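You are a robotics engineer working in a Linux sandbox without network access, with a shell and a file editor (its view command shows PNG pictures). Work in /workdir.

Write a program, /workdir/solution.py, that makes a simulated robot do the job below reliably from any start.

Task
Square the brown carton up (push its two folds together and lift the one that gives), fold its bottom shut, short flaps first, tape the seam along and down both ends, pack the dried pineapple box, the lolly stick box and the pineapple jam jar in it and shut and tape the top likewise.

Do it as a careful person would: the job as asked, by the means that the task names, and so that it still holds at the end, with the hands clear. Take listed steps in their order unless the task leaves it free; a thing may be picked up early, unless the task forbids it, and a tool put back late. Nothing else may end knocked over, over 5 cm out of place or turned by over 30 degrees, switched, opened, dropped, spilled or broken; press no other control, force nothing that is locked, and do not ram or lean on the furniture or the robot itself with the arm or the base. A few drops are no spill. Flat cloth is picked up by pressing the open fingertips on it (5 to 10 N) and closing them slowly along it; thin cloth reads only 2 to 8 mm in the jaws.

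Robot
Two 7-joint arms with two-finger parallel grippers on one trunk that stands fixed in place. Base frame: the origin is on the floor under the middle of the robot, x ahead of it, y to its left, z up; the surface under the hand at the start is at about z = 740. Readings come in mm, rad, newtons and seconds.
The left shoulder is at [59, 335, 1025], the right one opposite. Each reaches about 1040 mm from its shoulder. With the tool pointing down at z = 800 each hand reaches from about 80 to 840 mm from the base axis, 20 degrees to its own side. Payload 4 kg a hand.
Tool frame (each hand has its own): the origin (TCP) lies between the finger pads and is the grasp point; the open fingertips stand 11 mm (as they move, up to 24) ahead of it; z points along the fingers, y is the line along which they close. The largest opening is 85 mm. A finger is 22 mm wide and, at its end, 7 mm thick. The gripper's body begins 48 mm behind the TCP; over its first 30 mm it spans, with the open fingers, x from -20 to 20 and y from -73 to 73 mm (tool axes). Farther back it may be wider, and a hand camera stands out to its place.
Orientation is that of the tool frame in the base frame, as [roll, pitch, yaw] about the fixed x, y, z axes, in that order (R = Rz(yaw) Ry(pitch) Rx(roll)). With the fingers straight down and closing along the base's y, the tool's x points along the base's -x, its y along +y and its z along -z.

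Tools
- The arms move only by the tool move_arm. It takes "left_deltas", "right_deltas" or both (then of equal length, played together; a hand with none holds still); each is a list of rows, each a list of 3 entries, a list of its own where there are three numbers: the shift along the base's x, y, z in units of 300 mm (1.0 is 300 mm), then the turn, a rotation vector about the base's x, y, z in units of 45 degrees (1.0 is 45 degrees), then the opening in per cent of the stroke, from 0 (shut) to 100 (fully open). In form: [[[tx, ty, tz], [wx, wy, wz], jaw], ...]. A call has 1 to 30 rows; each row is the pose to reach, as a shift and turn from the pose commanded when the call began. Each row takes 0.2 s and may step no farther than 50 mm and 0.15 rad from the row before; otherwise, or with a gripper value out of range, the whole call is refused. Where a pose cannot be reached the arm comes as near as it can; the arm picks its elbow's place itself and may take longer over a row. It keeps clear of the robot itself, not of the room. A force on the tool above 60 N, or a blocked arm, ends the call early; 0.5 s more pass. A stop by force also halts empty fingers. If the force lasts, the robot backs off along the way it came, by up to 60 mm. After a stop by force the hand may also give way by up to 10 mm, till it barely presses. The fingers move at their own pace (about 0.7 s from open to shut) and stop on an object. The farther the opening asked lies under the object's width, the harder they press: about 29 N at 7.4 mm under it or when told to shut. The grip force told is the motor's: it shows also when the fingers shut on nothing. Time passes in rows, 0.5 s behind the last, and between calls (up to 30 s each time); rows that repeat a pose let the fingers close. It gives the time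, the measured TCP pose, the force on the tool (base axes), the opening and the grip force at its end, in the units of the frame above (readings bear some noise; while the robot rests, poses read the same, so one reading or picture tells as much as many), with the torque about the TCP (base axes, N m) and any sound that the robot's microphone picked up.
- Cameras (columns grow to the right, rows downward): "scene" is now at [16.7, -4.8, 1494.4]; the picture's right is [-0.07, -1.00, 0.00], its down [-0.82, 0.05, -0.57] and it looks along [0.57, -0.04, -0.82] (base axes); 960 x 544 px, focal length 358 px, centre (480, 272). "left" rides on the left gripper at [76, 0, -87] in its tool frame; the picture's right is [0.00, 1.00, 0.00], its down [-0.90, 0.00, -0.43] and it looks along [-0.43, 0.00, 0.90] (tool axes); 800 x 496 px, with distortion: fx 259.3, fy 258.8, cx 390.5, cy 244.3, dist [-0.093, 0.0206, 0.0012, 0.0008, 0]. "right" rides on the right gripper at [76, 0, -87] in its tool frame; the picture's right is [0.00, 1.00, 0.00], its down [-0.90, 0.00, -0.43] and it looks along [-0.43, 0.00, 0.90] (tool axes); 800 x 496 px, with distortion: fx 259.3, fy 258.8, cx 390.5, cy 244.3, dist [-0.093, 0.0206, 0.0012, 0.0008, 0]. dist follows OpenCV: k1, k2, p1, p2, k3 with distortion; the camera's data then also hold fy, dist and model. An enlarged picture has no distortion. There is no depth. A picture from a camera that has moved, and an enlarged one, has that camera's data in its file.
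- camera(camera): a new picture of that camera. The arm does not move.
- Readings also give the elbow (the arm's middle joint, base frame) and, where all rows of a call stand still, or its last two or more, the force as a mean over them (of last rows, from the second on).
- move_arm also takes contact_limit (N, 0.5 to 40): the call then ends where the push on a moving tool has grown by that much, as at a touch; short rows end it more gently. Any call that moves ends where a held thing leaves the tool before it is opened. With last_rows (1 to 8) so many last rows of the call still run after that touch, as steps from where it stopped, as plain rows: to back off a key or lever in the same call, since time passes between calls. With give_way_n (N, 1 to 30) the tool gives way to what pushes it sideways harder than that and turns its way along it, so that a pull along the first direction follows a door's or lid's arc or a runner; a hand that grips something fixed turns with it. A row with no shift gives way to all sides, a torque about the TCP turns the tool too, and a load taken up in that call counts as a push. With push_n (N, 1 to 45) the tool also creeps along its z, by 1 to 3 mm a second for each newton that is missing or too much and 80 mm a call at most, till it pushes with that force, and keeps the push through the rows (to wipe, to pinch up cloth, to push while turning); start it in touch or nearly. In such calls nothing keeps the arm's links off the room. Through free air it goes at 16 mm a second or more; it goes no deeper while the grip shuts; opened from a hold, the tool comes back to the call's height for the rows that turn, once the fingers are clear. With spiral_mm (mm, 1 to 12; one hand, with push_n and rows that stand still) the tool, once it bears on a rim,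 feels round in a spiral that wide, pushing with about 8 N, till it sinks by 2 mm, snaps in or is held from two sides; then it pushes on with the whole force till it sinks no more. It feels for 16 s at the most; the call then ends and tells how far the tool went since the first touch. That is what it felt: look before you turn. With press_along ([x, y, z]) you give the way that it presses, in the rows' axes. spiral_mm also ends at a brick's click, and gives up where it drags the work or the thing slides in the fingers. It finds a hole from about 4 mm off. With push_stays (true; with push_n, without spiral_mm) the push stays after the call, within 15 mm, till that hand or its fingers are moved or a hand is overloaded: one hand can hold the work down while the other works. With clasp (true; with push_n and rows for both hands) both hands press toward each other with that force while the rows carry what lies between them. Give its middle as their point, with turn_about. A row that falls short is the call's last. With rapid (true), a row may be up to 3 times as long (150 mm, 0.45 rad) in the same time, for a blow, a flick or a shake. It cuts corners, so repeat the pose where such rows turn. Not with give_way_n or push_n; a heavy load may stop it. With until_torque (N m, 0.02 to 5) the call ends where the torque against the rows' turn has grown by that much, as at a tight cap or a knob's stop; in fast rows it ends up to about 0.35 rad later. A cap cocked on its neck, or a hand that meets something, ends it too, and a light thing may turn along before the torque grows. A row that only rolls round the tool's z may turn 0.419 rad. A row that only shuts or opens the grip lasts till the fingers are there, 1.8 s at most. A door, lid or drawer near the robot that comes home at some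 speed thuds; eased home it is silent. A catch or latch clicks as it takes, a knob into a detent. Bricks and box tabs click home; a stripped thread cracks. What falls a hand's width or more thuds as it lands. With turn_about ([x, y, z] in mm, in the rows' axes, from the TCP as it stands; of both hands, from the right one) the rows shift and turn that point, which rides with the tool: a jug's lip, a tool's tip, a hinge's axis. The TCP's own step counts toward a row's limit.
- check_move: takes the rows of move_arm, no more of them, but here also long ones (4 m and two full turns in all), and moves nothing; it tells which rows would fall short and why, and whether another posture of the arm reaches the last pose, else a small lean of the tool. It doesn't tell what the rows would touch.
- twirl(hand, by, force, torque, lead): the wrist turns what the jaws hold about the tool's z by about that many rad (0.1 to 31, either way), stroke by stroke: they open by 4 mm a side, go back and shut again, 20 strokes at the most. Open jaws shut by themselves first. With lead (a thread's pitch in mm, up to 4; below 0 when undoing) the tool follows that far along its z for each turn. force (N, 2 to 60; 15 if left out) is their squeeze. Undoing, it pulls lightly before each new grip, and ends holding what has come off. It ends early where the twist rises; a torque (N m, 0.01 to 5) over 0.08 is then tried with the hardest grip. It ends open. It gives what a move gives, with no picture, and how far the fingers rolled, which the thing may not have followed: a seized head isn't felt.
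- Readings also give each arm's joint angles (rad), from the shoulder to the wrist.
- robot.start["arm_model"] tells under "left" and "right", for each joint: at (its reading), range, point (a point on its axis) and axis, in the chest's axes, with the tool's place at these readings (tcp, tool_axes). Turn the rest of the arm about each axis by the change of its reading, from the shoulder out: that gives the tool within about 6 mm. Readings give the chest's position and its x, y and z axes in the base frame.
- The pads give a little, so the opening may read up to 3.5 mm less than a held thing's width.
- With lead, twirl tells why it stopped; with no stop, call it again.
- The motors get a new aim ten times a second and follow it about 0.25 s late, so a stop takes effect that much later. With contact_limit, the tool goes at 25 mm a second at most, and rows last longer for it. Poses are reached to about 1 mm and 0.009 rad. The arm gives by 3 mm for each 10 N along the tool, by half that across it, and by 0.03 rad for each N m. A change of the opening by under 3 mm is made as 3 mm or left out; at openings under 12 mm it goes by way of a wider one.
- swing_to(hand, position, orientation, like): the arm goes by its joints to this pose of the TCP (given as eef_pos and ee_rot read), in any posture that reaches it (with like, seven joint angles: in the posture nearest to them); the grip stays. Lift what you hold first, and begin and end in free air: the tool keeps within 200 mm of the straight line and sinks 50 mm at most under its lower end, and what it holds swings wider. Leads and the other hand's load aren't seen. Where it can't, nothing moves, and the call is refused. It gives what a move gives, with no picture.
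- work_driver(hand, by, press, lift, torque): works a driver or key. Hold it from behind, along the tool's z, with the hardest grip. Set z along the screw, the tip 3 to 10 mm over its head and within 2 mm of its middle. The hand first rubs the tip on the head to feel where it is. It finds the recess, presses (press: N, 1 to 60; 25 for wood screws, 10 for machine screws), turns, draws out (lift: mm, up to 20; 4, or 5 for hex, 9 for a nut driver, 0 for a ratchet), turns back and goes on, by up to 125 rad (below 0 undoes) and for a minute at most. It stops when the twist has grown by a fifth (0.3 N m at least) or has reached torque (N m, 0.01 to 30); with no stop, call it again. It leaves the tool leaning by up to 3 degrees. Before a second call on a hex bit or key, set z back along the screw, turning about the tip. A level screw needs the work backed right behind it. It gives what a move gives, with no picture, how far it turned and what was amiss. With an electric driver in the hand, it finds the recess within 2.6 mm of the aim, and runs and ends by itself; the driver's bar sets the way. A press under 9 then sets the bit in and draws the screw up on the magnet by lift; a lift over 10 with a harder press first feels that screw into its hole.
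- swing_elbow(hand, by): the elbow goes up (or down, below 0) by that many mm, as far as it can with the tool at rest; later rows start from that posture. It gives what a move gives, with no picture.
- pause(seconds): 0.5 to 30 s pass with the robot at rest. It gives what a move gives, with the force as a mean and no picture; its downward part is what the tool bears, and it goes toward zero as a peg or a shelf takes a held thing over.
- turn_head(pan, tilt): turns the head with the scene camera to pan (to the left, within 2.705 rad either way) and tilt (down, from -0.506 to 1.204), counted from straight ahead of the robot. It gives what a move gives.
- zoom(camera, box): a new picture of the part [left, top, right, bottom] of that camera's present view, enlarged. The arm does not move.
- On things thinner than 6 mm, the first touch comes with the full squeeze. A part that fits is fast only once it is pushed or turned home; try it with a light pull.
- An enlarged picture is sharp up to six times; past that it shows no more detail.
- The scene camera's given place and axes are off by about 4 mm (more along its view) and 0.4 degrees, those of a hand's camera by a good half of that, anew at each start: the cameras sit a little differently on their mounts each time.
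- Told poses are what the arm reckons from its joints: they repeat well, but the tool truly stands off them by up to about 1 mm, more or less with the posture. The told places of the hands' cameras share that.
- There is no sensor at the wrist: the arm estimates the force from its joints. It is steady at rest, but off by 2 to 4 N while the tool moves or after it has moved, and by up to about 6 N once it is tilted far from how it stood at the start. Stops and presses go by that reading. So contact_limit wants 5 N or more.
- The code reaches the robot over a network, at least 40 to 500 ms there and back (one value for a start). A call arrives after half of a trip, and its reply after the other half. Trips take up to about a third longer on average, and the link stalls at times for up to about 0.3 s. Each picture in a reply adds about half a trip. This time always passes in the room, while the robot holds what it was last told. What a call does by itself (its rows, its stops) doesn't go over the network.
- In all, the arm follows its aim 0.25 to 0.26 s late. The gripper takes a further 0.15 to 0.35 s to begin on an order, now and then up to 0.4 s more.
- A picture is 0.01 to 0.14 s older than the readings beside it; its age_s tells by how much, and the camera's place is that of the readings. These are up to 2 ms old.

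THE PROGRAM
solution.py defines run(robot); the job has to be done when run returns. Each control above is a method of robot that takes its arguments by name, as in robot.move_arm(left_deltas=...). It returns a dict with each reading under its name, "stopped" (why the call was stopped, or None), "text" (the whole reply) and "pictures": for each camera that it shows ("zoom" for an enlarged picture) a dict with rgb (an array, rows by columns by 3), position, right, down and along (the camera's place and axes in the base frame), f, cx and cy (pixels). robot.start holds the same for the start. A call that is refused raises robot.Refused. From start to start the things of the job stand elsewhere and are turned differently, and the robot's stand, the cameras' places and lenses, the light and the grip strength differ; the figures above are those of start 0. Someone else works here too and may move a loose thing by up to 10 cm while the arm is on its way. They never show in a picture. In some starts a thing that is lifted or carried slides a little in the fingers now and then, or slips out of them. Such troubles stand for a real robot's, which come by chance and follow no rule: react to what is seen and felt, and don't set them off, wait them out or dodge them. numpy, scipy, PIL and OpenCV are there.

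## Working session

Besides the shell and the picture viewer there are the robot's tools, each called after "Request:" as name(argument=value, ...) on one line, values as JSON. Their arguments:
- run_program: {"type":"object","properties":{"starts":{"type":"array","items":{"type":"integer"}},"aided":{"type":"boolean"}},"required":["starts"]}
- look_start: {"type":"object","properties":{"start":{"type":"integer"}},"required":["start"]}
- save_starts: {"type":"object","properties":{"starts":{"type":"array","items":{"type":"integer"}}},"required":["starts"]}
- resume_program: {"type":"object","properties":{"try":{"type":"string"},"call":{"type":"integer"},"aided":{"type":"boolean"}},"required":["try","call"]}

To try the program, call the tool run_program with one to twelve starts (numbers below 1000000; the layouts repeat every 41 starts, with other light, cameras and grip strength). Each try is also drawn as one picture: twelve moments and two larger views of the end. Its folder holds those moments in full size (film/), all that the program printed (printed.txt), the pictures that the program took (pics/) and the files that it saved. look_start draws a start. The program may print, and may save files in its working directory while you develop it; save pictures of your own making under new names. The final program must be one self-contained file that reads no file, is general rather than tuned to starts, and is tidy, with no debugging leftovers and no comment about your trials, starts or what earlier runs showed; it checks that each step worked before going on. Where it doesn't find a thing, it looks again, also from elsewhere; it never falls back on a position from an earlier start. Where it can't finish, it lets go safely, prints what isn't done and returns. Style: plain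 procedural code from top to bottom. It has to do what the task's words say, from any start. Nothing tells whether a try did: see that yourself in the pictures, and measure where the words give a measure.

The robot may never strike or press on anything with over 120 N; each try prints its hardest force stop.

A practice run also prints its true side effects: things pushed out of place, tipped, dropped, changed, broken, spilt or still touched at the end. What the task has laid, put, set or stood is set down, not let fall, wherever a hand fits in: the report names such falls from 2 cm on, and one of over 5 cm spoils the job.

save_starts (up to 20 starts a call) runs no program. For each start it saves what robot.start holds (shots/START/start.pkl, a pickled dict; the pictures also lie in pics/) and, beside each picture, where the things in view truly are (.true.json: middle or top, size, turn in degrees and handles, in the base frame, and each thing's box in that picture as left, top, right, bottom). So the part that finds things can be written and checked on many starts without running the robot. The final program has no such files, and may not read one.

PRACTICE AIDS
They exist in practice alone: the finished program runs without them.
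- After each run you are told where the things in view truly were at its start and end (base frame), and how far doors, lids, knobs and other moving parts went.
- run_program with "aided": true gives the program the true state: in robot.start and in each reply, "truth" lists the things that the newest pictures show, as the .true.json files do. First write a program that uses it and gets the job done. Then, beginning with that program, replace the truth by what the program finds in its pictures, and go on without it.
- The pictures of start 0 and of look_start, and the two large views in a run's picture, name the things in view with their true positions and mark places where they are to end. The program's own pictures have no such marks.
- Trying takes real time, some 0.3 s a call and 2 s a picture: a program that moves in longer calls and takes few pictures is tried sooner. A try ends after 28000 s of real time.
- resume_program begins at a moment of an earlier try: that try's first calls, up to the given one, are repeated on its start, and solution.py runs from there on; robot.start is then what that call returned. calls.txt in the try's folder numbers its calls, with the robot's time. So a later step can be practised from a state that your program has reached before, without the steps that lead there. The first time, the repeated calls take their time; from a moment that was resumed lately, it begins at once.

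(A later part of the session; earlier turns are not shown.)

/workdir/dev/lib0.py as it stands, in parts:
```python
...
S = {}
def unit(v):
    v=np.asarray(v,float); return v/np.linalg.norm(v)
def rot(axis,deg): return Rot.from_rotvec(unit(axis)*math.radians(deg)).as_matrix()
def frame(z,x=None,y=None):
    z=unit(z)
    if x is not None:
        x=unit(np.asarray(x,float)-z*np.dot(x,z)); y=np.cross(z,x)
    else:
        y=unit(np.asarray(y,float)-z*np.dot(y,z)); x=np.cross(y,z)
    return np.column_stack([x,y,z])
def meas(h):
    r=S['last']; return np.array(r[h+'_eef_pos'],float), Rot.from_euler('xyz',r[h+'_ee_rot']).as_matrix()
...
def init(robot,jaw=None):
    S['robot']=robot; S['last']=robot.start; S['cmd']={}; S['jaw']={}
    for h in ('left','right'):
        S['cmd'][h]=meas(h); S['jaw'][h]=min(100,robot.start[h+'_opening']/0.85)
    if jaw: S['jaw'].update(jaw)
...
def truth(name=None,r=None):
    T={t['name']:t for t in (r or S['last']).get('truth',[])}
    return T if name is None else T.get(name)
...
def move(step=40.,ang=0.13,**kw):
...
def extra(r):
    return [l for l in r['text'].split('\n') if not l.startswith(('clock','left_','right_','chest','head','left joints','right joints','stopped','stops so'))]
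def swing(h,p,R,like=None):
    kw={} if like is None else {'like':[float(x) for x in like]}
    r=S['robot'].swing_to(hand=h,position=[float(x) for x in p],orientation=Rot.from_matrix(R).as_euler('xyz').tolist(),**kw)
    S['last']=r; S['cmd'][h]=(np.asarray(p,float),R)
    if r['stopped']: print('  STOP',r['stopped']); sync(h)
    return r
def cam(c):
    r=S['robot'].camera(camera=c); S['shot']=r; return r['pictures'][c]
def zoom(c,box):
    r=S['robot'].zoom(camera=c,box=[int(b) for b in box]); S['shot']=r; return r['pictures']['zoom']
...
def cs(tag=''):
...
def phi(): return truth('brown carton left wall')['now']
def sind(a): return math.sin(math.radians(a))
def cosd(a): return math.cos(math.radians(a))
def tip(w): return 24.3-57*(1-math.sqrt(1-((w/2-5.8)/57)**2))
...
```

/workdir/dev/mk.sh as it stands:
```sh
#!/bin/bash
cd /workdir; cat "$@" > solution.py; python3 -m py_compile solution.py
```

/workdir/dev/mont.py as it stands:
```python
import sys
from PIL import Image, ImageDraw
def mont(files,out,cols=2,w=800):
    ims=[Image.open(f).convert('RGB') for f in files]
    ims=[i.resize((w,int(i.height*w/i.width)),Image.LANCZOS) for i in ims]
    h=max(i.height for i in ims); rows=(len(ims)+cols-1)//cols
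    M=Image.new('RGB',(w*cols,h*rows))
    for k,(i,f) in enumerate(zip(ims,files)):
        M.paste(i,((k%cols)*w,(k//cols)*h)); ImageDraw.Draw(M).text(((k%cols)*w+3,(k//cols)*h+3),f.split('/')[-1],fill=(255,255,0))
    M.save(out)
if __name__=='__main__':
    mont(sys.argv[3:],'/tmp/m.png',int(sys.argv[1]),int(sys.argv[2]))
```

Request:
run_program(starts=[38], aided=true)

```text
start 38: the program ran to its end; ended at 57 s after 34 calls; force stops 0; side effects: order gun is still touched; picture: runs/015_start38/film.png
truly, at the start (base frame, mm): brown carton middle [451.0, -170.0, 742.0], turned -90.0 degrees; dried pineapple box middle [455.0, 149.0, 764.0], turned 103.0 degrees; brown carton inside top [408.0, -170.0, 823.0], turned -90.0 degrees; lolly stick box middle [538.0, 168.0, 759.0], turned 103.0 degrees; pineapple jam jar middle [377.0, 132.0, 774.0], turned 103.0 degrees; teal goods tray middle [460.0, 150.0, 745.0], turned 103.0 degrees; brown carton back wall middle [451.0, -330.0, 751.0], turned to 178.0 degrees (shut 90.0, open 0.0); brown carton back top flap middle [539.0, -330.0, 751.0], turned to 0.0 degrees (shut 90.0, open 0.0); brown carton back bottom flap middle [362.0, -330.0, 751.0], turned to 0.0 degrees (shut 90.0, open 0.0); brown carton left wall middle [451.0, -140.0, 748.0], turned to 2.0 degrees (shut 90.0, open 0.0); brown carton front top flap middle [539.0, -170.0, 742.0], turned to 0.0 degrees (shut 90.0, open 0.0); brown carton left top flap middle [535.0, -140.0, 748.0], turned to 0.0 degrees (shut 90.0, open 0.0); brown carton front bottom flap middle [362.0, -170.0, 742.0], turned to 0.0 degrees (shut 90.0, open 0.0); brown carton left bottom flap middle [366.0, -140.0, 748.0], turned to 0.0 degrees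 (shut 90.0, open 0.0); carton leaflet middle [810.0, -250.0, 873.0], turned -90.0 degrees; red tape gun middle [460.0, -590.0, 769.0], turned 10.0 degrees
truly, at the end (base frame, mm): brown carton middle [452.0, -176.0, 742.0], turned -90.0 degrees; dried pineapple box middle [455.0, 149.0, 764.0], turned 103.0 degrees; brown carton inside top [410.0, -176.0, 824.0], turned -90.0 degrees; lolly stick box middle [538.0, 168.0, 759.0], turned 103.0 degrees; pineapple jam jar middle [377.0, 132.0, 774.0], turned 103.0 degrees; brown carton left bottom flap middle [367.0, -146.0, 748.0], turned to 0.4 degrees (shut 90.0, open 0.0); brown carton left wall middle [452.0, -145.0, 748.0], turned to 2.0 degrees (shut 90.0, open 0.0); red tape gun middle [392.0, -425.0, 1067.0], turned 29.0 degrees; brown carton front bottom flap middle [363.0, -176.0, 742.0], turned to -0.0 degrees (shut 90.0, open 0.0); brown carton left top flap middle [537.0, -145.0, 748.0], turned to 0.0 degrees (shut 90.0, open 0.0); brown carton front top flap middle [541.0, -175.0, 742.0], turned to 0.0 degrees (shut 90.0, open 0.0); brown carton back bottom flap middle [364.0, -336.0, 751.0], turned to 0.0 degrees (shut 90.0, open 0.0); brown carton back wall middle [453.0, -335.0, 751.0], turned to 178.0 degrees (shut 90.0, open 0.0); teal goods tray middle [460.0, 150.0, 745.0], turned 103.0 degrees; brown carton back top flap middle [542.0, -335.0, 751.0], turned to 0.4 degrees (shut 90.0, open 0.0); carton leaflet middle [810.0, -250.0, 873.0], turned -90.0 degrees
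truly, parts that move: brown carton back wall turns from 90 (shut) to 0 (open) degrees: 178 at the start, 178 to 178 on the way, 178 at the end; brown carton back top flap turns from 90 (shut) to 0 (open) degrees: 0 at the start, 0 to 0.5 on the way, 0.4 at the end; brown carton back bottom flap turns from 90 (shut) to 0 (open) degrees: 0 at the start, 0 to 0 on the way, 0 at the end; brown carton left wall turns from 90 (shut) to 0 (open) degrees: 2 at the start, 2 to 2 on the way, 2 at the end; brown carton front top flap turns from 90 (shut) to 0 (open) degrees: 0 at the start, 0 to 0 on the way, 0 at the end; brown carton left top flap turns from 90 (shut) to 0 (open) degrees: 0 at the start, 0 to 0 on the way, 0 at the end; brown carton front bottom flap turns from 90 (shut) to 0 (open) degrees: 0 at the start, -0.1 to 0 on the way, -0 at the end; brown carton left bottom flap turns from 90 (shut) to 0 (open) degrees: 0 at the start, 0 to 0.4 on the way, 0.4 at the end
lder); short by 6.0 mm and 0.035 rad)']
th150 t52.4 {'centre': [451.0, -408.0, 880.0], 'yaw': -29.0, 'tilt': 58, 'foot_top_z': [734.0, 1025.0], 'handles': [[398.0, -399.0, 958.0]]} R [ 422.9 -412.6  916.4] F [-0.3  1.   2.4] T [-0.03, -0.03, 0.04] o 22.1 21.2 ['right hand out of reach, approached as far as the arm can: row 1 (row 1: joint 6, 7 at its end (1 is at the shoulder); short by 6.0 mm and 0.035 rad)']
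  OFF right [-145.6 -240.7   78.9] 1.416 [ 0.3  0.6 -4.2] ['right hand out of reach, approached as far as the arm can: row 2 (row 2: joint 6, 7 at its end (1 is at the shoulder); short by 6.0 mm and 0.0 rad)']
off t53.6 {'centre': [449.0, -408.0, 881.0], 'yaw': -29.0, 'tilt': 59, 'foot_top_z': [734.0, 1028.0], 'handles': [[398.0, -400.0, 960.0]]} R [ 421.8 -413.5  918.4] F [ 0.3  0.6 -4.2] T [0.0, -0.06, 0.04] o 22.1 20.9 ['right hand out of reach, approached as far as the arm can: row 2 (row 2: joint 6, 7 at its end (1 is at the shoulder); short by 6.0 mm and 0.0 rad)']
  OFF right [-145.9 -239.9   78.6] 1.415 [ 1.6 -1.1 -5.7] []
up t57.2 {'centre': [392.0, -425.0, 1067.0], 'yaw': 29.0, 'tilt': 70, 'foot_top_z': [906.0, 1228.0], 'handles': [[333.0, -468.0, 1128.0]]} R [ 351.7 -452.8 1095.9] F [ 1.6 -1.1 -5.7] T [0.12, 0.31, 0.08] o 22.1 20.9 
clock: 57.2
left_eef_pos: [400.5, -100.6, 775.3]
left_ee_rot: [-2.613, 0.089, -3.095]
left_wrist_force: [0.0, 2.2, 0.1]
left_wrist_torque: [-0.23, -0.1, -0.18]
left_opening: 0.0
left_grip_force: 16.0
left_joint angles: [0.424, 0.822, -0.442, 1.962, 0.953, -0.023, 1.496]
left_elbow: [342.1, 209.9, 1313.1]
right_eef_pos: [351.7, -452.8, 1095.9]
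right_ee_rot: [2.463, -0.47, 3.103]
right_wrist_force: [1.6, -1.1, -5.7]
right_wrist_torque: [0.12, 0.31, 0.08]
right_opening: 22.1
right_grip_force: 20.9
right_joint angles: [-0.667, 0.506, 0.037, 1.33, -0.337, 2.049, -2.684]
right_elbow: [217.0, -459.9, 1393.0]
right joints allow a turn about the tool's z of: [0.349, -6.283]
chest position: [0.1, -0.0, 1024.6]
chest axes: [[1.0, 0.0, -0.0001], [0.0, 1.0, 0.0001], [0.0001, -0.0001, 1.0]]
head pan, tilt: [-0.342, 0.988]
dict_keys(['brown carton', 'dried pineapple box', 'brown carton inside', 'lolly stick box', 'pineapple jam jar', 'brown carton left bottom flap', 'brown carton left wall', 'red tape gun', 'brown carton front bottom flap', 'brown carton left top flap', 'brown carton front top flap', 'brown carton back bottom flap', 'brown carton back wall', 'teal goods tray', 'brown carton back top flap', 'carton leaflet'])
```

```bash
cd /workdir; cut -c1-330 runs/015_start38/printed.txt | head -40; ls runs/015_start38/pics | grep png; python3 dev/mont.py 3 640 $(ls runs/015_start38/pics/*.png | grep -v 000_)
```

```text
{'name': 'red tape gun', 'centre': [460.0, -590.0, 769.0], 'size': [307.0, 125.0, 58.0], 'yaw': 10.0, 'tilt': 0, 'foot_top_z': [740.0, 798.0], 'handles': [[371.0, -623.0, 769.0]]}
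at t14.8 {'centre': [460.0, -590.0, 769.0], 'yaw': 10.0, 'tilt': 0, 'foot_top_z': [740.0, 798.0], 'handles': [[371.0, -623.0, 769.0]]} R [ 422.8 -612.7  768.4] F [ 0.1 -1.2  0.7] T [0.4, -0.04, 0.22] o 51.2 0.1 
grip t16.2 {'centre': [460.0, -589.0, 769.0], 'yaw': 10.0, 'tilt': 0, 'foot_top_z': [740.0, 798.0], 'handles': [[371.0, -622.0, 769.0]]} R [ 422.8 -612.6  768.6] F [ 0.2 -1.6  1. ] T [0.23, -0.09, 0.19] o 22.1 20.8 
lift t17.8 {'centre': [464.0, -588.0, 801.0], 'yaw': 10.0, 'tilt': 13, 'foot_top_z': [738.0, 864.0], 'handles': [[377.0, -621.0, 822.0]]} R [ 422.9 -612.8  809.3] F [ 0.5 -0.8 -4.7] T [0.16, 0.12, -0.13] o 22.1 20.2 
high t22.2 {'centre': [467.0, -588.0, 992.0], 'yaw': 10.0, 'tilt': 36, 'foot_top_z': [878.0, 1106.0], 'handles': [[395.0, -618.0, 1047.0]]} R [ 423.7 -613.  1018.9] F [-0.3 -0.6 -3.8] T [-0.06, 0.17, 0.08] o 22.1 20.5 
  STOP stopped in row 4 (left hand): the force on the tool changed by as much as was asked; the commanded pose now lies on the row's line, as far along as the tool got
[400.4 -99.8 771.5]
  OFF right [ -75.9 -255.1  -17. ] 1.134 [ 0.4 -0.6 -5.5] ['right hand out of reach, approached as far as the arm can: row 9 (row 9: joint 6, 7 at its end (1 is at the shoulder); short by 20.0 mm and 0.087 rad)']
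use t32.5 {'centre': [504.0, -418.0, 986.0], 'yaw': 19.0, 'tilt': 72, 'foot_top_z': [821.0, 1151.0], 'handles': [[464.0, -446.0, 1068.0]]} R [ 473.6 -438.2 1029. ] F [ 0.4 -0.6 -5.5] T [0.09, 0.0, 0.04] o 22.1 20.7 ['right hand out of reach, approached as far as the arm can: row 9 (row 9: joint 6, 7 at its end (1 is at the shoul
[-0.407, 0.791, -0.072, 0.939, -0.152, 2.049, -3.058]
  OFF right [ -75.9 -255.2  -15.5] 1.142 [-0.3 -0.1  1.2] []
near t34.6 {'centre': [506.0, -419.0, 905.0], 'yaw': 10.0, 'tilt': 67, 'foot_top_z': [742.0, 1067.0], 'handles': [[459.0, -443.0, 984.0]]} R [ 473.6 -438.3  945.5] F [-0.3 -0.1  1.2] T [-0.27, -0.16, 0.11] o 22.1 20.7 
  STOP stopped in row 5 (right hand): the force on the tool changed by as much as was asked; the commanded pose now lies on the row's line, as far along as the tool got
touch t36.1 {'centre': [506.0, -420.0, 902.0], 'yaw': 10.0, 'tilt': 67, 'foot_top_z': [739.0, 1064.0], 'handles': [[459.0, -443.0, 980.0]]} R [ 473.6 -438.5  941.9] F [ 0.5 -0.3 -0.9] T [-0.17, 0.24, 0.04] o 22.1 20.2 
[ -75.9 -255.4   -4.1]
  OFF right [ -34.9 -112.7   -1.1] 0.507 [1.1 0.3 0.9] ['right hand out of reach, approached as far as the arm can: row 11 (row 11: joint 6, 7 at its end (1 is at the shoulder); short by 6.0 mm and 0.035 rad)']
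  OFF right [ -60.5 -195.4   -0.6] 0.878 [ 1.9 -1.6 -0.7] ['right hand out of reach, approached as far as the arm can: row 1 (row 1: joint 6, 7 at its end (1 is at the shoulder); short by 4.0 mm and 0.017 rad)']
roll0 t39.9 {'centre': [521.0, -365.0, 903.0], 'yaw': -2.0, 'tilt': 64, 'foot_top_z': [742.0, 1064.0], 'handles': [[466.0, -378.0, 979.0]]} R [ 489.  -378.5  939.3] F [ 1.9 -1.6 -0.7] T [0.05, -0.23, -0.05] o 22.1 20.6 ['right hand out of reach, approached as far as the arm can: row 1 (row 1: joint 6, 7 at its end (1 is at the s
  OFF right [ -61.  -195.3   -0.9] 0.875 [ 2.1  0.4 -3.6] []
roll10 t41.0 {'centre': [512.0, -370.0, 903.0], 'yaw': -2.0, 'tilt': 64, 'foot_top_z': [742.0, 1063.0], 'handles': [[457.0, -383.0, 979.0]]} R [ 479.8 -383.3  939. ] F [ 2.1  0.4 -3.6] T [-0.16, 0.05, 0.2] o 22.1 20.5 
  OFF right [ -61.  -195.5   -0.9] 0.875 [ 3.1  0.7 -3.2] []
roll30 t42.4 {'centre': [495.0, -380.0, 903.0], 'yaw': -2.0, 'tilt': 64, 'foot_top_z': [742.0, 1063.0], 'handles': [[439.0, -393.0, 979.0]]} R [ 462.5 -393.5  939. ] F [ 3.1  0.7 -3.2] T [-0.13, 0.15, 0.26] o 22.1 20.9 
  OFF right [ -61.1 -195.2   -0.6] 0.873 [ 3.5  0.5 -4. ] []
roll60 t44.0 {'centre': [469.0, -395.0, 903.0], 'yaw': -2.0, 'tilt': 64, 'foot_top_z': [742.0, 1064.0], 'handles': [[414.0, -408.0, 979.0]]} R [ 436.4 -408.2  939.3] F [ 3.5  0.5 -4. ] T [0.0, 0.27, 0.25] o 22.1 20.5 
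  OFF right [ -60.6 -196.2   -1.4] 0.877 [ 2.3 -0.9 -4.3] []
roll90 t45.6 {'centre': [443.0, -410.0, 902.0], 'yaw': -2.0, 'tilt': 64, 'foot_top_z': [741.0, 1063.0], 'handles': [[388.0, -423.0, 978.0]]} R [ 410.8 -424.1  938.5] F [ 2.3 -0.9 -4.3] T [0.06, 0.14, 0.19] o 22.1 20.4 
  OFF right [ -60.8 -195.5   -0.9] 0.878 [ 2.7 -0.7 -5.1] []
roll120 t47.3 {'centre': [416.0, -424.0, 901.0], 'yaw': 0.0, 'tilt': 66, 'foot_top_z': [739.0, 1063.0], 'handles': [[364.0, -438.0, 979.0]]} R [ 384.6 -438.4  939. ] F [ 2.7 -0.7 -5.1] T [0.19, 0.26, 0.01] o 22.1 20.3 
  OFF right [ -75.1 -202.8    5.1] 0.933 [ 0.4 -1.3 -0.8] ['right hand out of reach, approached as far as the arm can: row 5 (row 5: joint 6, 7 at its end (1 is at the shoulder); short by 6.0 mm and 0.035 rad)']
th110 t49.1 {'centre': [450.0, -410.0, 884.0], 'yaw': -26.0, 'tilt': 61, 'foot_top_z': [733.0, 1034.0], 'handles': [[400.0, -405.0, 965.0]]} R [ 422.5 -415.7  922.4] F [ 0.4 -1.3 -0.8] T [-0.03, -0.1, -0.04] o 22.1 20.9 ['right hand out of reach, approached as far as the arm can: row 5 (row 5: joint 6, 7 at its end (1 is at the 
  OFF right [-107.8 -220.7   34.4] 1.094 [-0.4 -0.1  0.3] ['right hand out of reach, approached as far as the arm can: row 1 (row 1: joint 6, 7 at its end (1 is at the shoulder); short by 9.0 mm and 0.052 rad)']
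th125 t49.9 {'centre': [450.0, -409.0, 883.0], 'yaw': -27.0, 'tilt': 61, 'foot_top_z': [733.0, 1033.0], 'handles': [[400.0, -403.0, 964.0]]} R [ 422.8 -414.6  921.9] F [-0.4 -0.1  0.3] T [0.03, -0.26, -0.02] o 22.1 21.2 ['right hand out of reach, approached as far as the arm can: row 1 (row 1: joint 6, 7 at its end (1 is at the 
  OFF right [-125.7 -230.4   57.8] 1.219 [-2.3  0.7  3.2] ['right hand out of reach, approached as far as the arm can: row 1 (row 1: joint 6, 7 at its end (1 is at the shoulder); short by 9.0 mm and 0.052 rad)']
th135 t50.8 {'centre': [450.0, -409.0, 882.0], 'yaw': -27.0, 'tilt': 60, 'foot_top_z': [734.0, 1031.0], 'handles': [[400.0, -402.0, 963.0]]} R [ 422.7 -414.1  920.4] F [-2.3  0.7  3.2] T [-0.2, -0.25, -0.06] o 22.1 20.2 ['right hand out of reach, approached as far as the arm can: row 1 (row 1: joint 6, 7 at its end (1 is at the 
  OFF right [-135.7 -236.1   74.2] 1.312 [0.1 0.7 1.3] ['right hand out of reach, approached as far as the arm can: row 1 (row 1: joint 6, 7 at its end (1 is at the shoulder); short by 6.0 mm and 0.035 rad)']
th142 t51.6 {'centre': [451.0, -409.0, 880.0], 'yaw': -28.0, 'tilt': 58, 'foot_top_z': [734.0, 1027.0], 'handles': [[398.0, -401.0, 959.0]]} R [ 422.8 -414.   917.4] F [0.1 0.7 1.3] T [-0.08, -0.19, 0.03] o 22.1 20.8 ['right hand out of reach, approached as far as the arm can: row 1 (row 1: joint 6, 7 at its end (1 is at the sho
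  OFF right [-144.5 -239.8   96.9] 1.416 [-0.3  1.   2.4] ['right hand out of reach, approached as far as the arm can: row 1 (row 1: joint 6, 7 at its end (1 is at the shoulder); short by 6.0 mm and 0.035 rad)']
th150 t52.4 {'centre': [451.0, -408.0, 880.0], 'yaw': -29.0, 'tilt': 58, 'foot_top_z': [734.0, 1025.0], 'handles': [[398.0, -399.0, 958.0]]} R [ 422.9 -412.6  916.4] F [-0.3  1.   2.4] T [-0.03, -0.03, 0.04] o 22.1 21.2 ['right hand out of reach, approached as far as the arm can: row 1 (row 1: joint 6, 7 at its end (1 is at the 
  OFF right [-145.6 -240.7   78.9] 1.416 [ 0.3  0.6 -4.2] ['right hand out of reach, approached as far as the arm can: row 2 (row 2: joint 6, 7 at its end (1 is at the shoulder); short by 6.0 mm and 0.0 rad)']
off t53.6 {'centre': [449.0, -408.0, 881.0], 'yaw': -29.0, 'tilt': 59, 'foot_top_z': [734.0, 1028.0], 'handles': [[398.0, -400.0, 960.0]]} R [ 421.8 -413.5  918.4] F [ 0.3  0.6 -4.2] T [0.0, -0.06, 0.04] o 22.1 20.9 ['right hand out of reach, approached as far as the arm can: row 2 (row 2: joint 6, 7 at its end (1 is at the shou
000_left.png
000_right.png
000_scene.png
007_zoom.png
016_scene.png
017_zoom.png
020_zoom.png
030_zoom.png
037_zoom.png
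039_zoom.png
042_zoom.png
```

View /tmp/m.png

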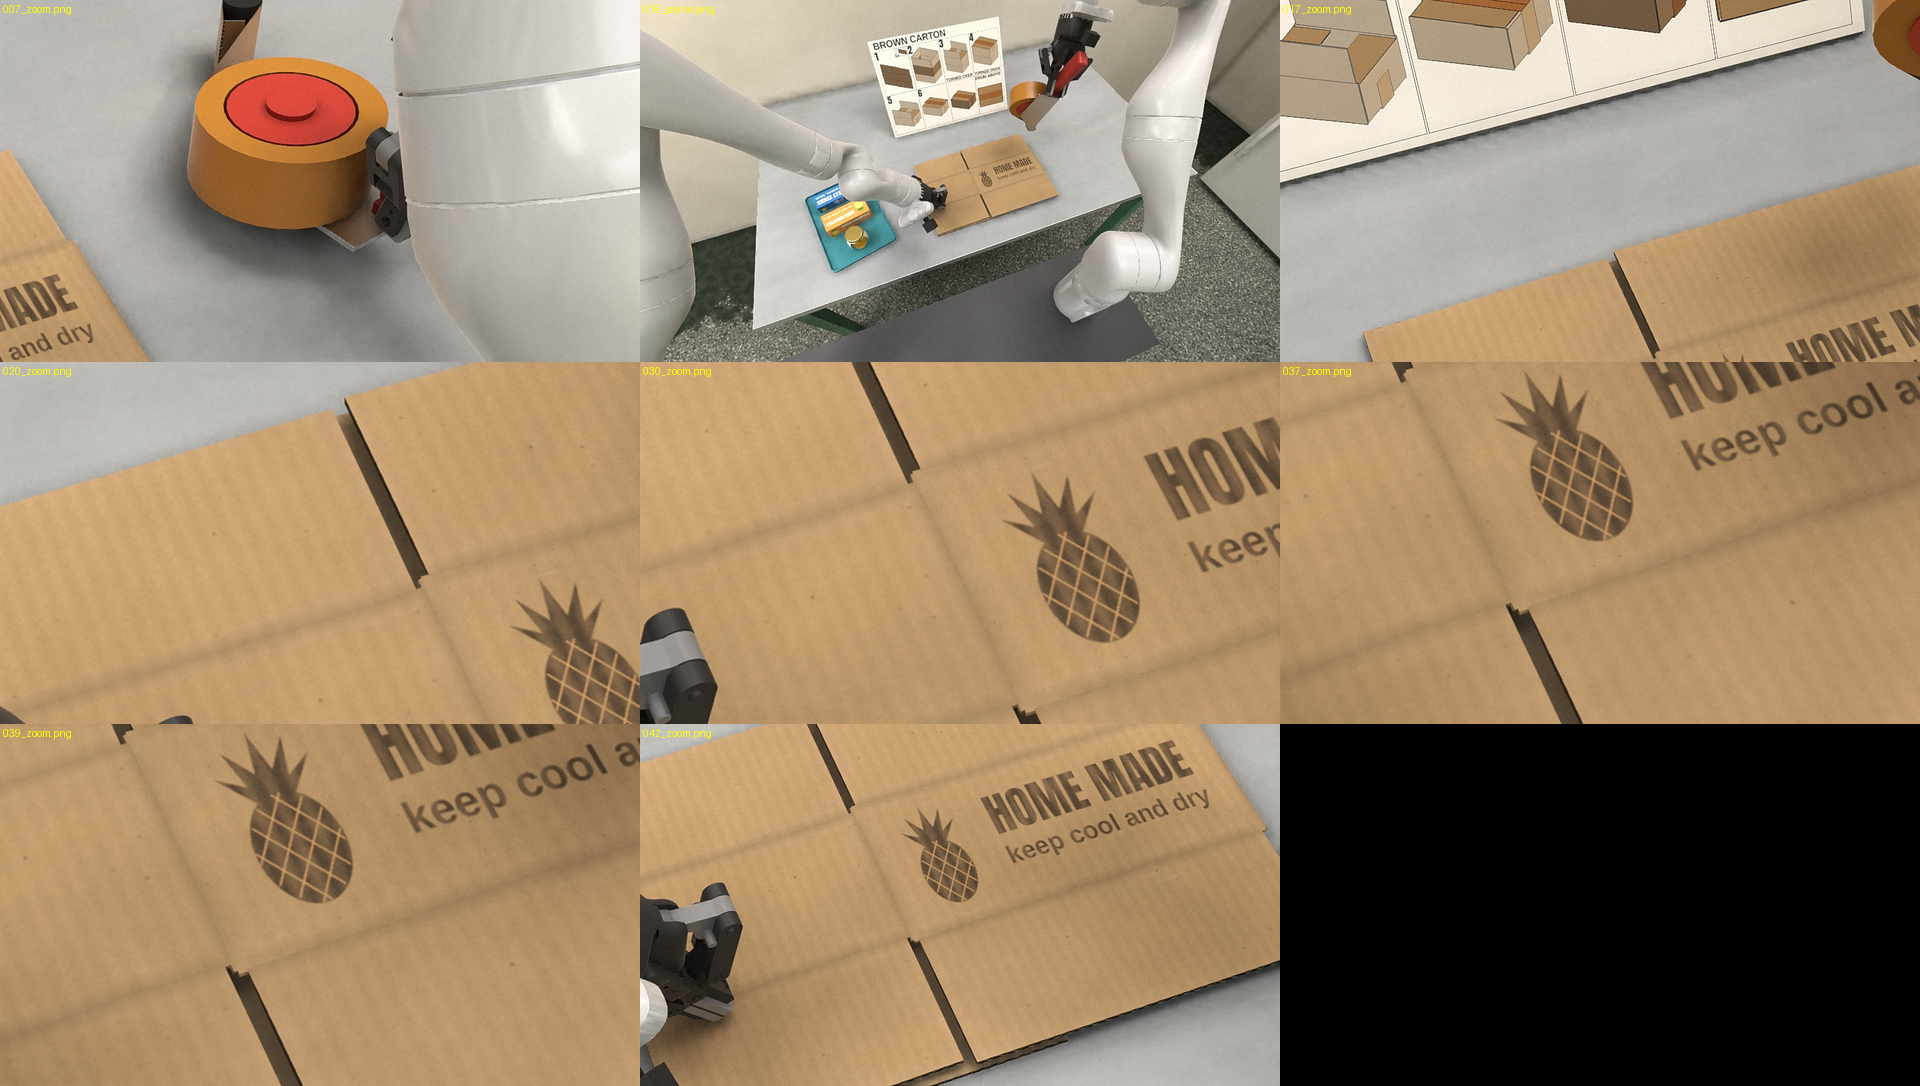

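```bash
cd /workdir
cat > dev/g.py <<'EOF'
def gun_now():
    g=truth('red tape gun'); p,R=meas('right'); c=np.array(g['centre']); v=R[:,1]*S['vs']
    d=c-np.array(g['handles'][0]); u=unit(d-v*(d@v)); return c,np.column_stack([u,v,np.cross(u,v)]),d@v
def gs(tag):
    r=S['last']; c,G,dv=gun_now(); p,R=meas('right')
    print(tag,f"t{r['clock']}",'grip@',G.T@(p-c),'ang',round(math.degrees(math.atan2(G[:,0]@R[:,2],G[:,0]@R[:,0])),1),'dv',round(dv,1),'low',truth('red tape gun')['foot_top_z'][0],'F',np.array(r['right_wrist_force']),'T',r['right_wrist_torque'],'o',r['right_opening'],r['right_grip_force'],str(extra(r) or '')[:200])
def zat(P,half=90,c='scene'):
    p=cam(c) if c!='scene' else S['robot'].start['pictures']['scene']; d=np.asarray(P,float)-p['position']
    u=p['cx']+p['f']*(d@np.array(p['right']))/(d@np.array(p['along'])); v=p['cy']+p['f']*(d@np.array(p['down']))/(d@np.array(p['along']))
    return zoom(c,[u-half,v-half*.567,u+half,v+half*.567])
def hold():
    c,G,_=gun_now(); p,R=meas('right'); S['gt']=G.T@(p-c); S['gR']=G.T@R
def gun_pose(roller,s,th):
    u=-(s*cosd(th)+Z*sind(th)); w=np.cross(Z,s); G=np.column_stack([u,np.cross(w,u),w])
    return np.asarray(roller,float)+G@(S['gt']-[142,-50,0]),G@S['gR']
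def take_gun():
    g=truth('red tape gun'); a=math.radians(g['yaw']); u=np.array([math.cos(a),math.sin(a),0]); v=np.cross(Z,u); S['vs']=-1
    p=np.array(g['centre'])-128*u-16*v; R=frame(-Z,x=u)
    swing('right',p+Z*120,R); move(right=(p,R,60),step=20)
    move(right=(None,None,0)); gs('grip')
    N=p+u*278-Z*29
    arc=lambda a:(N+rot(v,a)@(p-N),R)
    move(right=[arc(a) for a in (10,20,30,40,50)],step=15); gs('50')
    move(right=(S['cmd']['right'][0]+Z*150,rot(v,-15)@R),step=12); gs('lift')
    S['last']=S['robot'].pause(seconds=1); gs('hang')
    move(right=(None,R)); gs('vert')
EOF
cat > dev/e4.py <<'EOF'
def run(robot):
    init(robot); take_gun(); hold(); cam('right'); cam('scene')
    s=unit([0,-1,0]); P0=np.array([450,-230,752+12.])
    swing('left',[400,-100,860],frame([0.1,-.5,-.87],x=[-1,0,0])); move(left=([400,-100,780],None,0)); 
    move(left=([400,-100,750],None,0),step=5,contact_limit=14)
    move(right=gun_pose(P0+Z*60,s,90),ang=0.1,step=25); gs('use'); print(S['last']['right_joint angles']); hold()
    move(right=gun_pose(P0+Z*15,s,90),step=20); gs('near')
    move(right=gun_pose(P0-Z*20,s,90),step=3,contact_limit=8); gs('touch'); zat(P0,50)
    d=S['cmd']['right'][0]-gun_pose(P0,s,90)[0]; print(d); P0=P0+Z*(d[2]-1)
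    for k in (0,10,30,60,90,120):
        move(right=gun_pose(P0+s*k,s,90),step=6); gs(f'roll{k}')
    zat(P0+s*60,50); zat(P0+s*100,120,'right')
    P1=P0+s*120
    for th in (110,125,135,142,150):
        move(right=gun_pose(P1,s,th),ang=0.06); gs(f'th{th}')
    zat(P1,50)
    move(right=gun_pose(P1+Z*20,s,150),step=5); gs('off'); zat(P1,50)
    move(right=gun_pose(P1+Z*100,s,110),step=15); gs('up'); zat(P1,90); print(truth().keys())
EOF
dev/mk.sh dev/lib0.py dev/g.py dev/e4.py
```

```text
(no output)
```

Request:
run_program(starts=[38], aided=true)

```text
start 38: the program ran to its end; ended at 54 s after 35 calls; force stops 0; side effects: order carton left bottom is still touched; picture: runs/016_start38/film.png
truly, at the start (base frame, mm): brown carton middle [451.0, -170.0, 742.0], turned -90.0 degrees; dried pineapple box middle [455.0, 149.0, 764.0], turned 103.0 degrees; brown carton inside top [408.0, -170.0, 823.0], turned -90.0 degrees; lolly stick box middle [538.0, 168.0, 759.0], turned 103.0 degrees; pineapple jam jar middle [377.0, 132.0, 774.0], turned 103.0 degrees; teal goods tray middle [460.0, 150.0, 745.0], turned 103.0 degrees; brown carton back wall middle [451.0, -330.0, 751.0], turned to 178.0 degrees (shut 90.0, open 0.0); brown carton back top flap middle [539.0, -330.0, 751.0], turned to 0.0 degrees (shut 90.0, open 0.0); brown carton back bottom flap middle [362.0, -330.0, 751.0], turned to 0.0 degrees (shut 90.0, open 0.0); brown carton left wall middle [451.0, -140.0, 748.0], turned to 2.0 degrees (shut 90.0, open 0.0); brown carton front top flap middle [539.0, -170.0, 742.0], turned to 0.0 degrees (shut 90.0, open 0.0); brown carton left top flap middle [535.0, -140.0, 748.0], turned to 0.0 degrees (shut 90.0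, open 0.0); brown carton front bottom flap middle [362.0, -170.0, 742.0], turned to 0.0 degrees (shut 90.0, open 0.0); brown carton left bottom flap middle [366.0, -140.0, 748.0], turned to 0.0 degrees (shut 90.0, open 0.0); carton leaflet middle [810.0, -250.0, 873.0], turned -90.0 degrees; red tape gun middle [460.0, -590.0, 769.0], turned 10.0 degrees
truly, at the end (base frame, mm): brown carton middle [451.0, -172.0, 742.0], turned -90.0 degrees; dried pineapple box middle [455.0, 149.0, 764.0], turned 103.0 degrees; brown carton inside top [409.0, -172.0, 823.0], turned -90.0 degrees; lolly stick box middle [538.0, 168.0, 759.0], turned 103.0 degrees; pineapple jam jar middle [377.0, 132.0, 774.0], turned 103.0 degrees; brown carton left bottom flap middle [366.0, -142.0, 748.0], turned to 0.3 degrees (shut 90.0, open 0.0); brown carton left wall middle [451.0, -142.0, 748.0], turned to 2.0 degrees (shut 90.0, open 0.0); brown carton front bottom flap middle [362.0, -172.0, 742.0], turned to 0.0 degrees (shut 90.0, open 0.0); brown carton left top flap middle [536.0, -142.0, 748.0], turned to -0.0 degrees (shut 90.0, open 0.0); brown carton front top flap middle [540.0, -172.0, 742.0], turned to 0.1 degrees (shut 90.0, open 0.0); red tape gun middle [452.0, -226.0, 801.0], turned -94.0 degrees; brown carton back bottom flap middle [363.0, -332.0, 751.0], turned to -0.0 degrees (shut 90.0, open 0.0); brown carton back wall middle [452.0, -332.0, 751.0], turned to 178.0 degrees (shut 90.0, open 0.0); teal goods tray middle [460.0, 150.0, 745.0], turned 103.0 degrees; brown carton back top flap middle [540.0, -332.0, 751.0], turned to -0.0 degrees (shut 90.0, open 0.0); carton leaflet middle [810.0, -250.0, 873.0], turned -90.0 degrees
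truly, parts that move: brown carton back wall turns from 90 (shut) to 0 (open) degrees: 178 at the start, 178 to 178 on the way, 178 at the end; brown carton back top flap turns from 90 (shut) to 0 (open) degrees: 0 at the start, 0 to 0 on the way, -0 at the end; brown carton back bottom flap turns from 90 (shut) to 0 (open) degrees: 0 at the start, 0 to 0 on the way, -0 at the end; brown carton left wall turns from 90 (shut) to 0 (open) degrees: 2 at the start, 2 to 2 on the way, 2 at the end; brown carton front top flap turns from 90 (shut) to 0 (open) degrees: 0 at the start, 0 to 0.1 on the way, 0.1 at the end; brown carton left top flap turns from 90 (shut) to 0 (open) degrees: 0 at the start, 0 to 0 on the way, -0 at the end; brown carton front bottom flap turns from 90 (shut) to 0 (open) degrees: 0 at the start, 0 to 0 on the way, 0 at the end; brown carton left bottom flap turns from 90 (shut) to 0 (open) degrees: 0 at the start, 0 to 0.4 on the way, 0.3 at the end
 2.4 0.9] T [-0.38, 0.36, -0.05] o 22.1 21.4 
th110 t45.0 grip@ [-135.5  -12.8  -32.7] ang 105.6 dv 13.1 low 711.0 F [ 0.6 -1.3 -4.6] T [0.53, 0.14, 0.08] o 22.1 20.7 
th125 t46.7 grip@ [-135.8  -12.9  -32.4] ang 105.7 dv 13.5 low 688.0 F [ 0.3  0.1 -1.5] T [0.3, 0.05, -0.02] o 22.1 20.3 
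  OFF right [ -0.2 -20.2  22. ] 0.103 [-0.1 -1.   0.4] ['right hand out of reach, approached as far as the arm can: row 2 (row 2: the arm would meet the other arm; short by 13.0 mm and 0.052 rad)']
th135 t47.8 grip@ [-135.6  -13.6  -31.6] ang 105.1 dv 13.7 low 683.0 F [-0.1 -1.   0.4] T [0.14, -0.02, 0.04] o 22.1 20.9 ['right hand out of reach, approached as far as the arm can: row 2 (row 2: the arm would meet the other arm; short by 13.0 mm and 0.052 rad)']
  OFF right [ -0.2 -39.5  50.1] 0.225 [-0.3 -1.1  0.4] ['right hand out of reach, approached as far as the arm can: row 1 (row 1: the arm would meet the other arm; short by 11.0 mm and 0.035 rad)']
th142 t48.6 grip@ [-135.6  -13.6  -31.6] ang 105.1 dv 13.7 low 683.0 F [-0.3 -1.1  0.4] T [0.09, -0.09, 0.06] o 22.1 20.9 ['right hand out of reach, approached as far as the arm can: row 1 (row 1: the arm would meet the other arm; short by 11.0 mm and 0.035 rad)']
  OFF right [ -0.4 -56.8  84.6] 0.364 [-0.9 -0.6  2.4] ['right hand out of reach, approached as far as the arm can: row 1 (row 1: the arm would meet the other arm; short by 12.0 mm and 0.052 rad)']
th150 t49.4 grip@ [-135.5  -13.3  -31.9] ang 105.1 dv 13.1 low 683.0 F [-0.9 -0.6  2.4] T [0.09, -0.13, 0.08] o 22.1 20.8 ['right hand out of reach, approached as far as the arm can: row 1 (row 1: the arm would meet the other arm; short by 12.0 mm and 0.052 rad)']
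  OFF right [ -0.5 -56.3  83.8] 0.373 [-0.3 -0.7 -5. ] []
off t51.0 grip@ [-134.1  -23.9  -32.8] ang 107.3 dv 22.5 low 690.0 F [-0.3 -0.7 -5. ] T [0.35, 0.17, -0.06] o 22.1 20.3 
  STOP stopped in row 8 (right hand): the held thing left the tool; the commanded pose is now the measured one
up t53.2 grip@ [-225.3  -80.3 -123.3] ang 125.3 dv -93.6 low 685.0 F [-0.4  0.6 -0.7] T [0.02, -0.09, -0.11] o 0.0 14.6 
dict_keys(['brown carton', 'dried pineapple box', 'brown carton inside', 'lolly stick box', 'pineapple jam jar', 'brown carton left bottom flap', 'brown carton left wall', 'brown carton front bottom flap', 'brown carton left top flap', 'brown carton front top flap', 'red tape gun', 'brown carton back bottom flap', 'brown carton back wall', 'teal goods tray', 'brown carton back top flap', 'carton leaflet'])
```

```bash
cd /workdir; cut -c1-170 runs/016_start38/printed.txt | head -18;  python3 dev/mont.py 3 640 $(ls runs/016_start38/pics/*.png | grep -v 000_)
```

```text
grip t8.2 grip@ [-128.5  -17.1   -0.1] ang -0.1 dv 17.2 low 740.0 F [ 0.4 -0.3 -0.3] T [0.24, 0.28, -0.14] o 22.1 20.6 
50 t12.8 grip@ [-139.6  -16.7  -12.7] ang 51.1 dv 17.2 low 733.0 F [ 1.2 -0.4 -0.6] T [-0.04, 0.39, 0.04] o 22.1 21.4 
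lift t16.0 grip@ [-133.6  -15.2  -33.7] ang 109.4 dv 15.5 low 829.0 F [ 1.  -0.7 -5.4] T [0.15, 0.16, 0.11] o 22.1 20.8 
hang t17.6 grip@ [-134.3  -15.4  -33.4] ang 109.4 dv 15.5 low 829.0 F [ 1.3 -0.7 -5.4] T [0.14, 0.15, 0.1] o 22.1 21.2 
vert t18.8 grip@ [-135.6  -15.1  -32.7] ang 104.9 dv 15.5 low 825.0 F [ 1.8 -1.2 -3.8] T [0.15, 0.15, 0.11] o 22.1 20.3 
  STOP stopped in row 5 (left hand): the force on the tool changed by as much as was asked; the commanded pose now lies on the row's line, as far along as the tool got
use t30.4 grip@ [-135.   -15.3  -33. ] ang 104.6 dv 14.9 low 811.0 F [ 1.8 -1.  -3.8] T [0.24, 0.33, 0.03] o 22.1 20.7 
[0.049, 0.009, -0.398, 1.703, 0.119, 1.201, -0.473]
near t31.6 grip@ [-135.2  -15.   -32.3] ang 105.8 dv 14.9 low 764.0 F [ 0.6 -0.1 -2.6] T [0.0, 0.29, -0.14] o 22.1 20.2 
  STOP stopped in row 9 (right hand): the force on the tool changed by as much as was asked; the commanded pose now lies on the row's line, as far along as the tool got
touch t34.1 grip@ [-135.4  -12.2  -32.3] ang 105.4 dv 12.1 low 747.0 F [ 1.5 -0.1 -2.1] T [0.3, 0.21, -0.08] o 22.1 21.0 
[ 0.1  0.3 -1.3]
roll0 t35.1 grip@ [-135.1  -12.6  -32.6] ang 105.7 dv 13.3 low 747.0 F [ 1.4 -0.4 -1.2] T [0.29, 0.04, -0.05] o 22.1 21.1 
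roll10 t36.2 grip@ [-135.5  -12.9  -31.6] ang 105.2 dv 13.3 low 747.0 F [1.1 2.1 0.9] T [-0.3, 0.18, -0.11] o 22.1 21.1 
roll30 t37.6 grip@ [-135.5  -12.3  -31.8] ang 104.5 dv 12.3 low 747.0 F [0.3 2.  3. ] T [-0.19, -0.01, -0.01] o 22.1 21.2 
roll60 t39.2 grip@ [-135.4  -12.5  -32. ] ang 104.5 dv 12.5 low 747.0 F [2.5 3.5 4.3] T [-0.39, 0.32, -0.24] o 22.1 20.5 
roll90 t40.9 grip@ [-135.   -12.6  -32.7] ang 105.2 dv 13.3 low 747.0 F [1.3 2.6 3.4] T [-0.42, 0.08, 0.04] o 22.1 20.8 
roll120 t42.5 grip@ [-135.4  -12.9  -31.9] ang 104.5 dv 13.3 low 747.0 F [3.1 2.4 0.9] T [-0.38, 0.36, -0.05] o 22.1 21.4 
```

View /tmp/m.png

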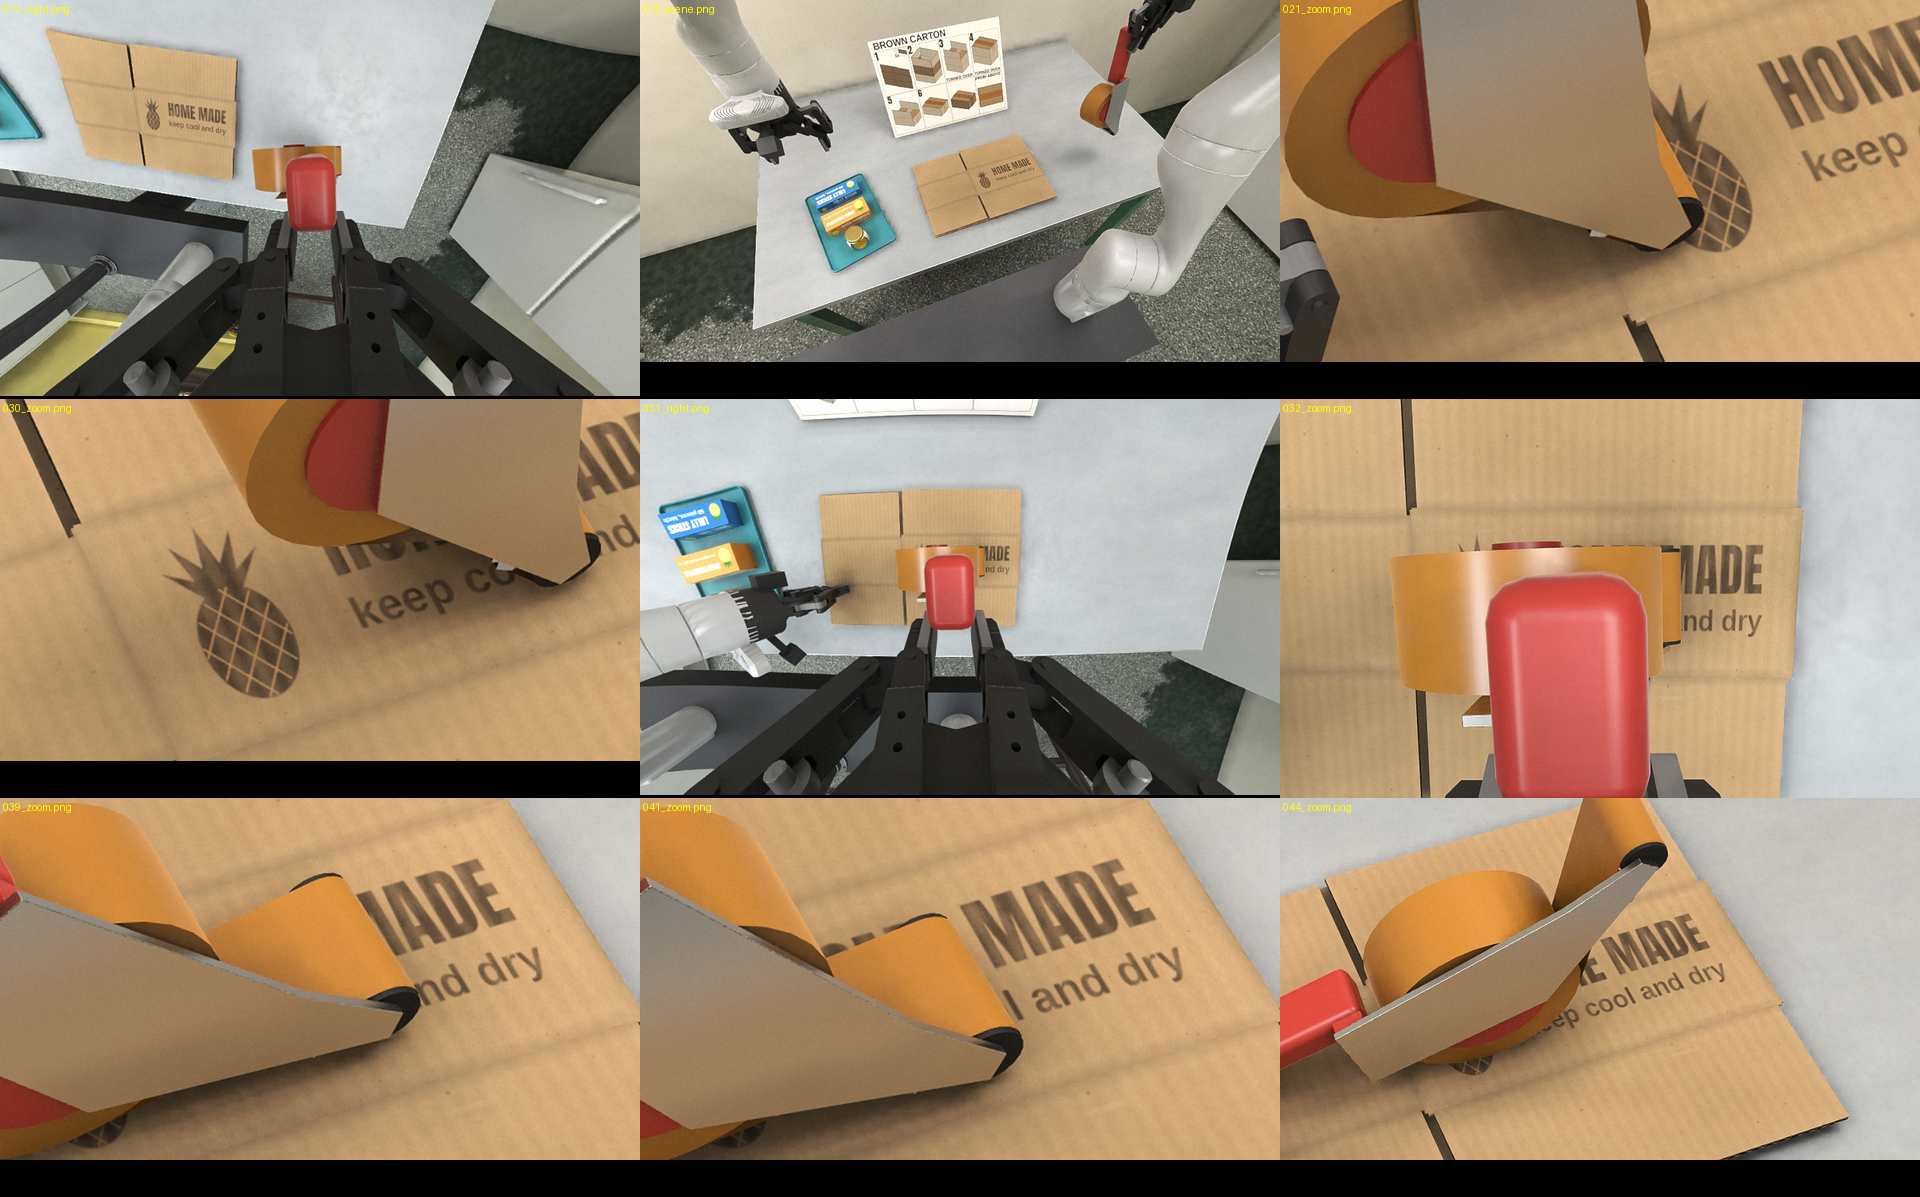

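```bash
cd /workdir
cat > dev/e5.py <<'EOF'
def clasp(sg,c,ex,ang,gap,w=66):
    ey=np.cross(Z,ex); g=38; e=unit(ey-Z); z=-sg*ex*cosd(g)+e*sind(g); R=frame(z,x=-sg*ex)
    p=sg*ex*(113.5+gap)-z*tip(w)-R[:,0]*11
    Q=rot(ex,-ang); return c+Q@p,Q@R,w/.85
def run(robot):
    init(robot); cam('scene')
    T=truth('brown carton'); o=np.array(T['centre'][:2]+[740.]); a=math.radians(T['yaw']); ex=np.array([math.cos(a),math.sin(a),0]); ey=np.cross(Z,ex)
    lean=160*cosd(phi()); c0=o+Z*81; c1=o+Z*128.5-ex*110
    L=lambda c,a,g:clasp(-1,c,ex,a,g); Rr=lambda c,a,g:clasp(1,c,ex,a,g)
    P=L(c0,0,20); swing('left',P[0]+Z*150,P[1]); P=Rr(c0,0,lean+30); swing('right',P[0]+Z*150,P[1])
    move(left=L(c0,0,20),right=Rr(c0,0,lean+30)); cs('near')
    move(left=L(c0,0,-5),right=Rr(c0,0,lean*.6),step=10); cs('a')
    c0=c0+Z*3
    move(left=L(c0,0,-5),right=Rr(c0,0,5),step=6); cs('b')
    move(left=L(c0,0,-8),right=Rr(c0,0,-8),step=4); cs('clasp'); cam('scene')
    both=lambda *a:dict(left=L(*a),right=Rr(*a))
    move(**both(c0+Z*75,0,-8),step=15); cs('lift')
    n=8; ct=[(c0+(c1-c0)*k/n)*[1,1,0]+Z*(740+160) for k in range(n+1)]
    move(left=[L(ct[k],90*k/n,-8) for k in range(n+1)],right=[Rr(ct[k],90*k/n,-8) for k in range(n+1)],step=15,ang=0.06); cs('turned'); cam('scene')
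    move(**both(c1,90,-8),step=6); cs('down')
    move(**both(c1,90,30),step=8); cs('free')
    move(**both(c1+Z*200,90,60)); cam('scene'); cs('end'); print({k:(v.get('pivot'),v.get('centre')) for k,v in truth().items() if 'carton' in k})
EOF
dev/mk.sh dev/lib0.py dev/e5.py
```

```text
(no output)
```

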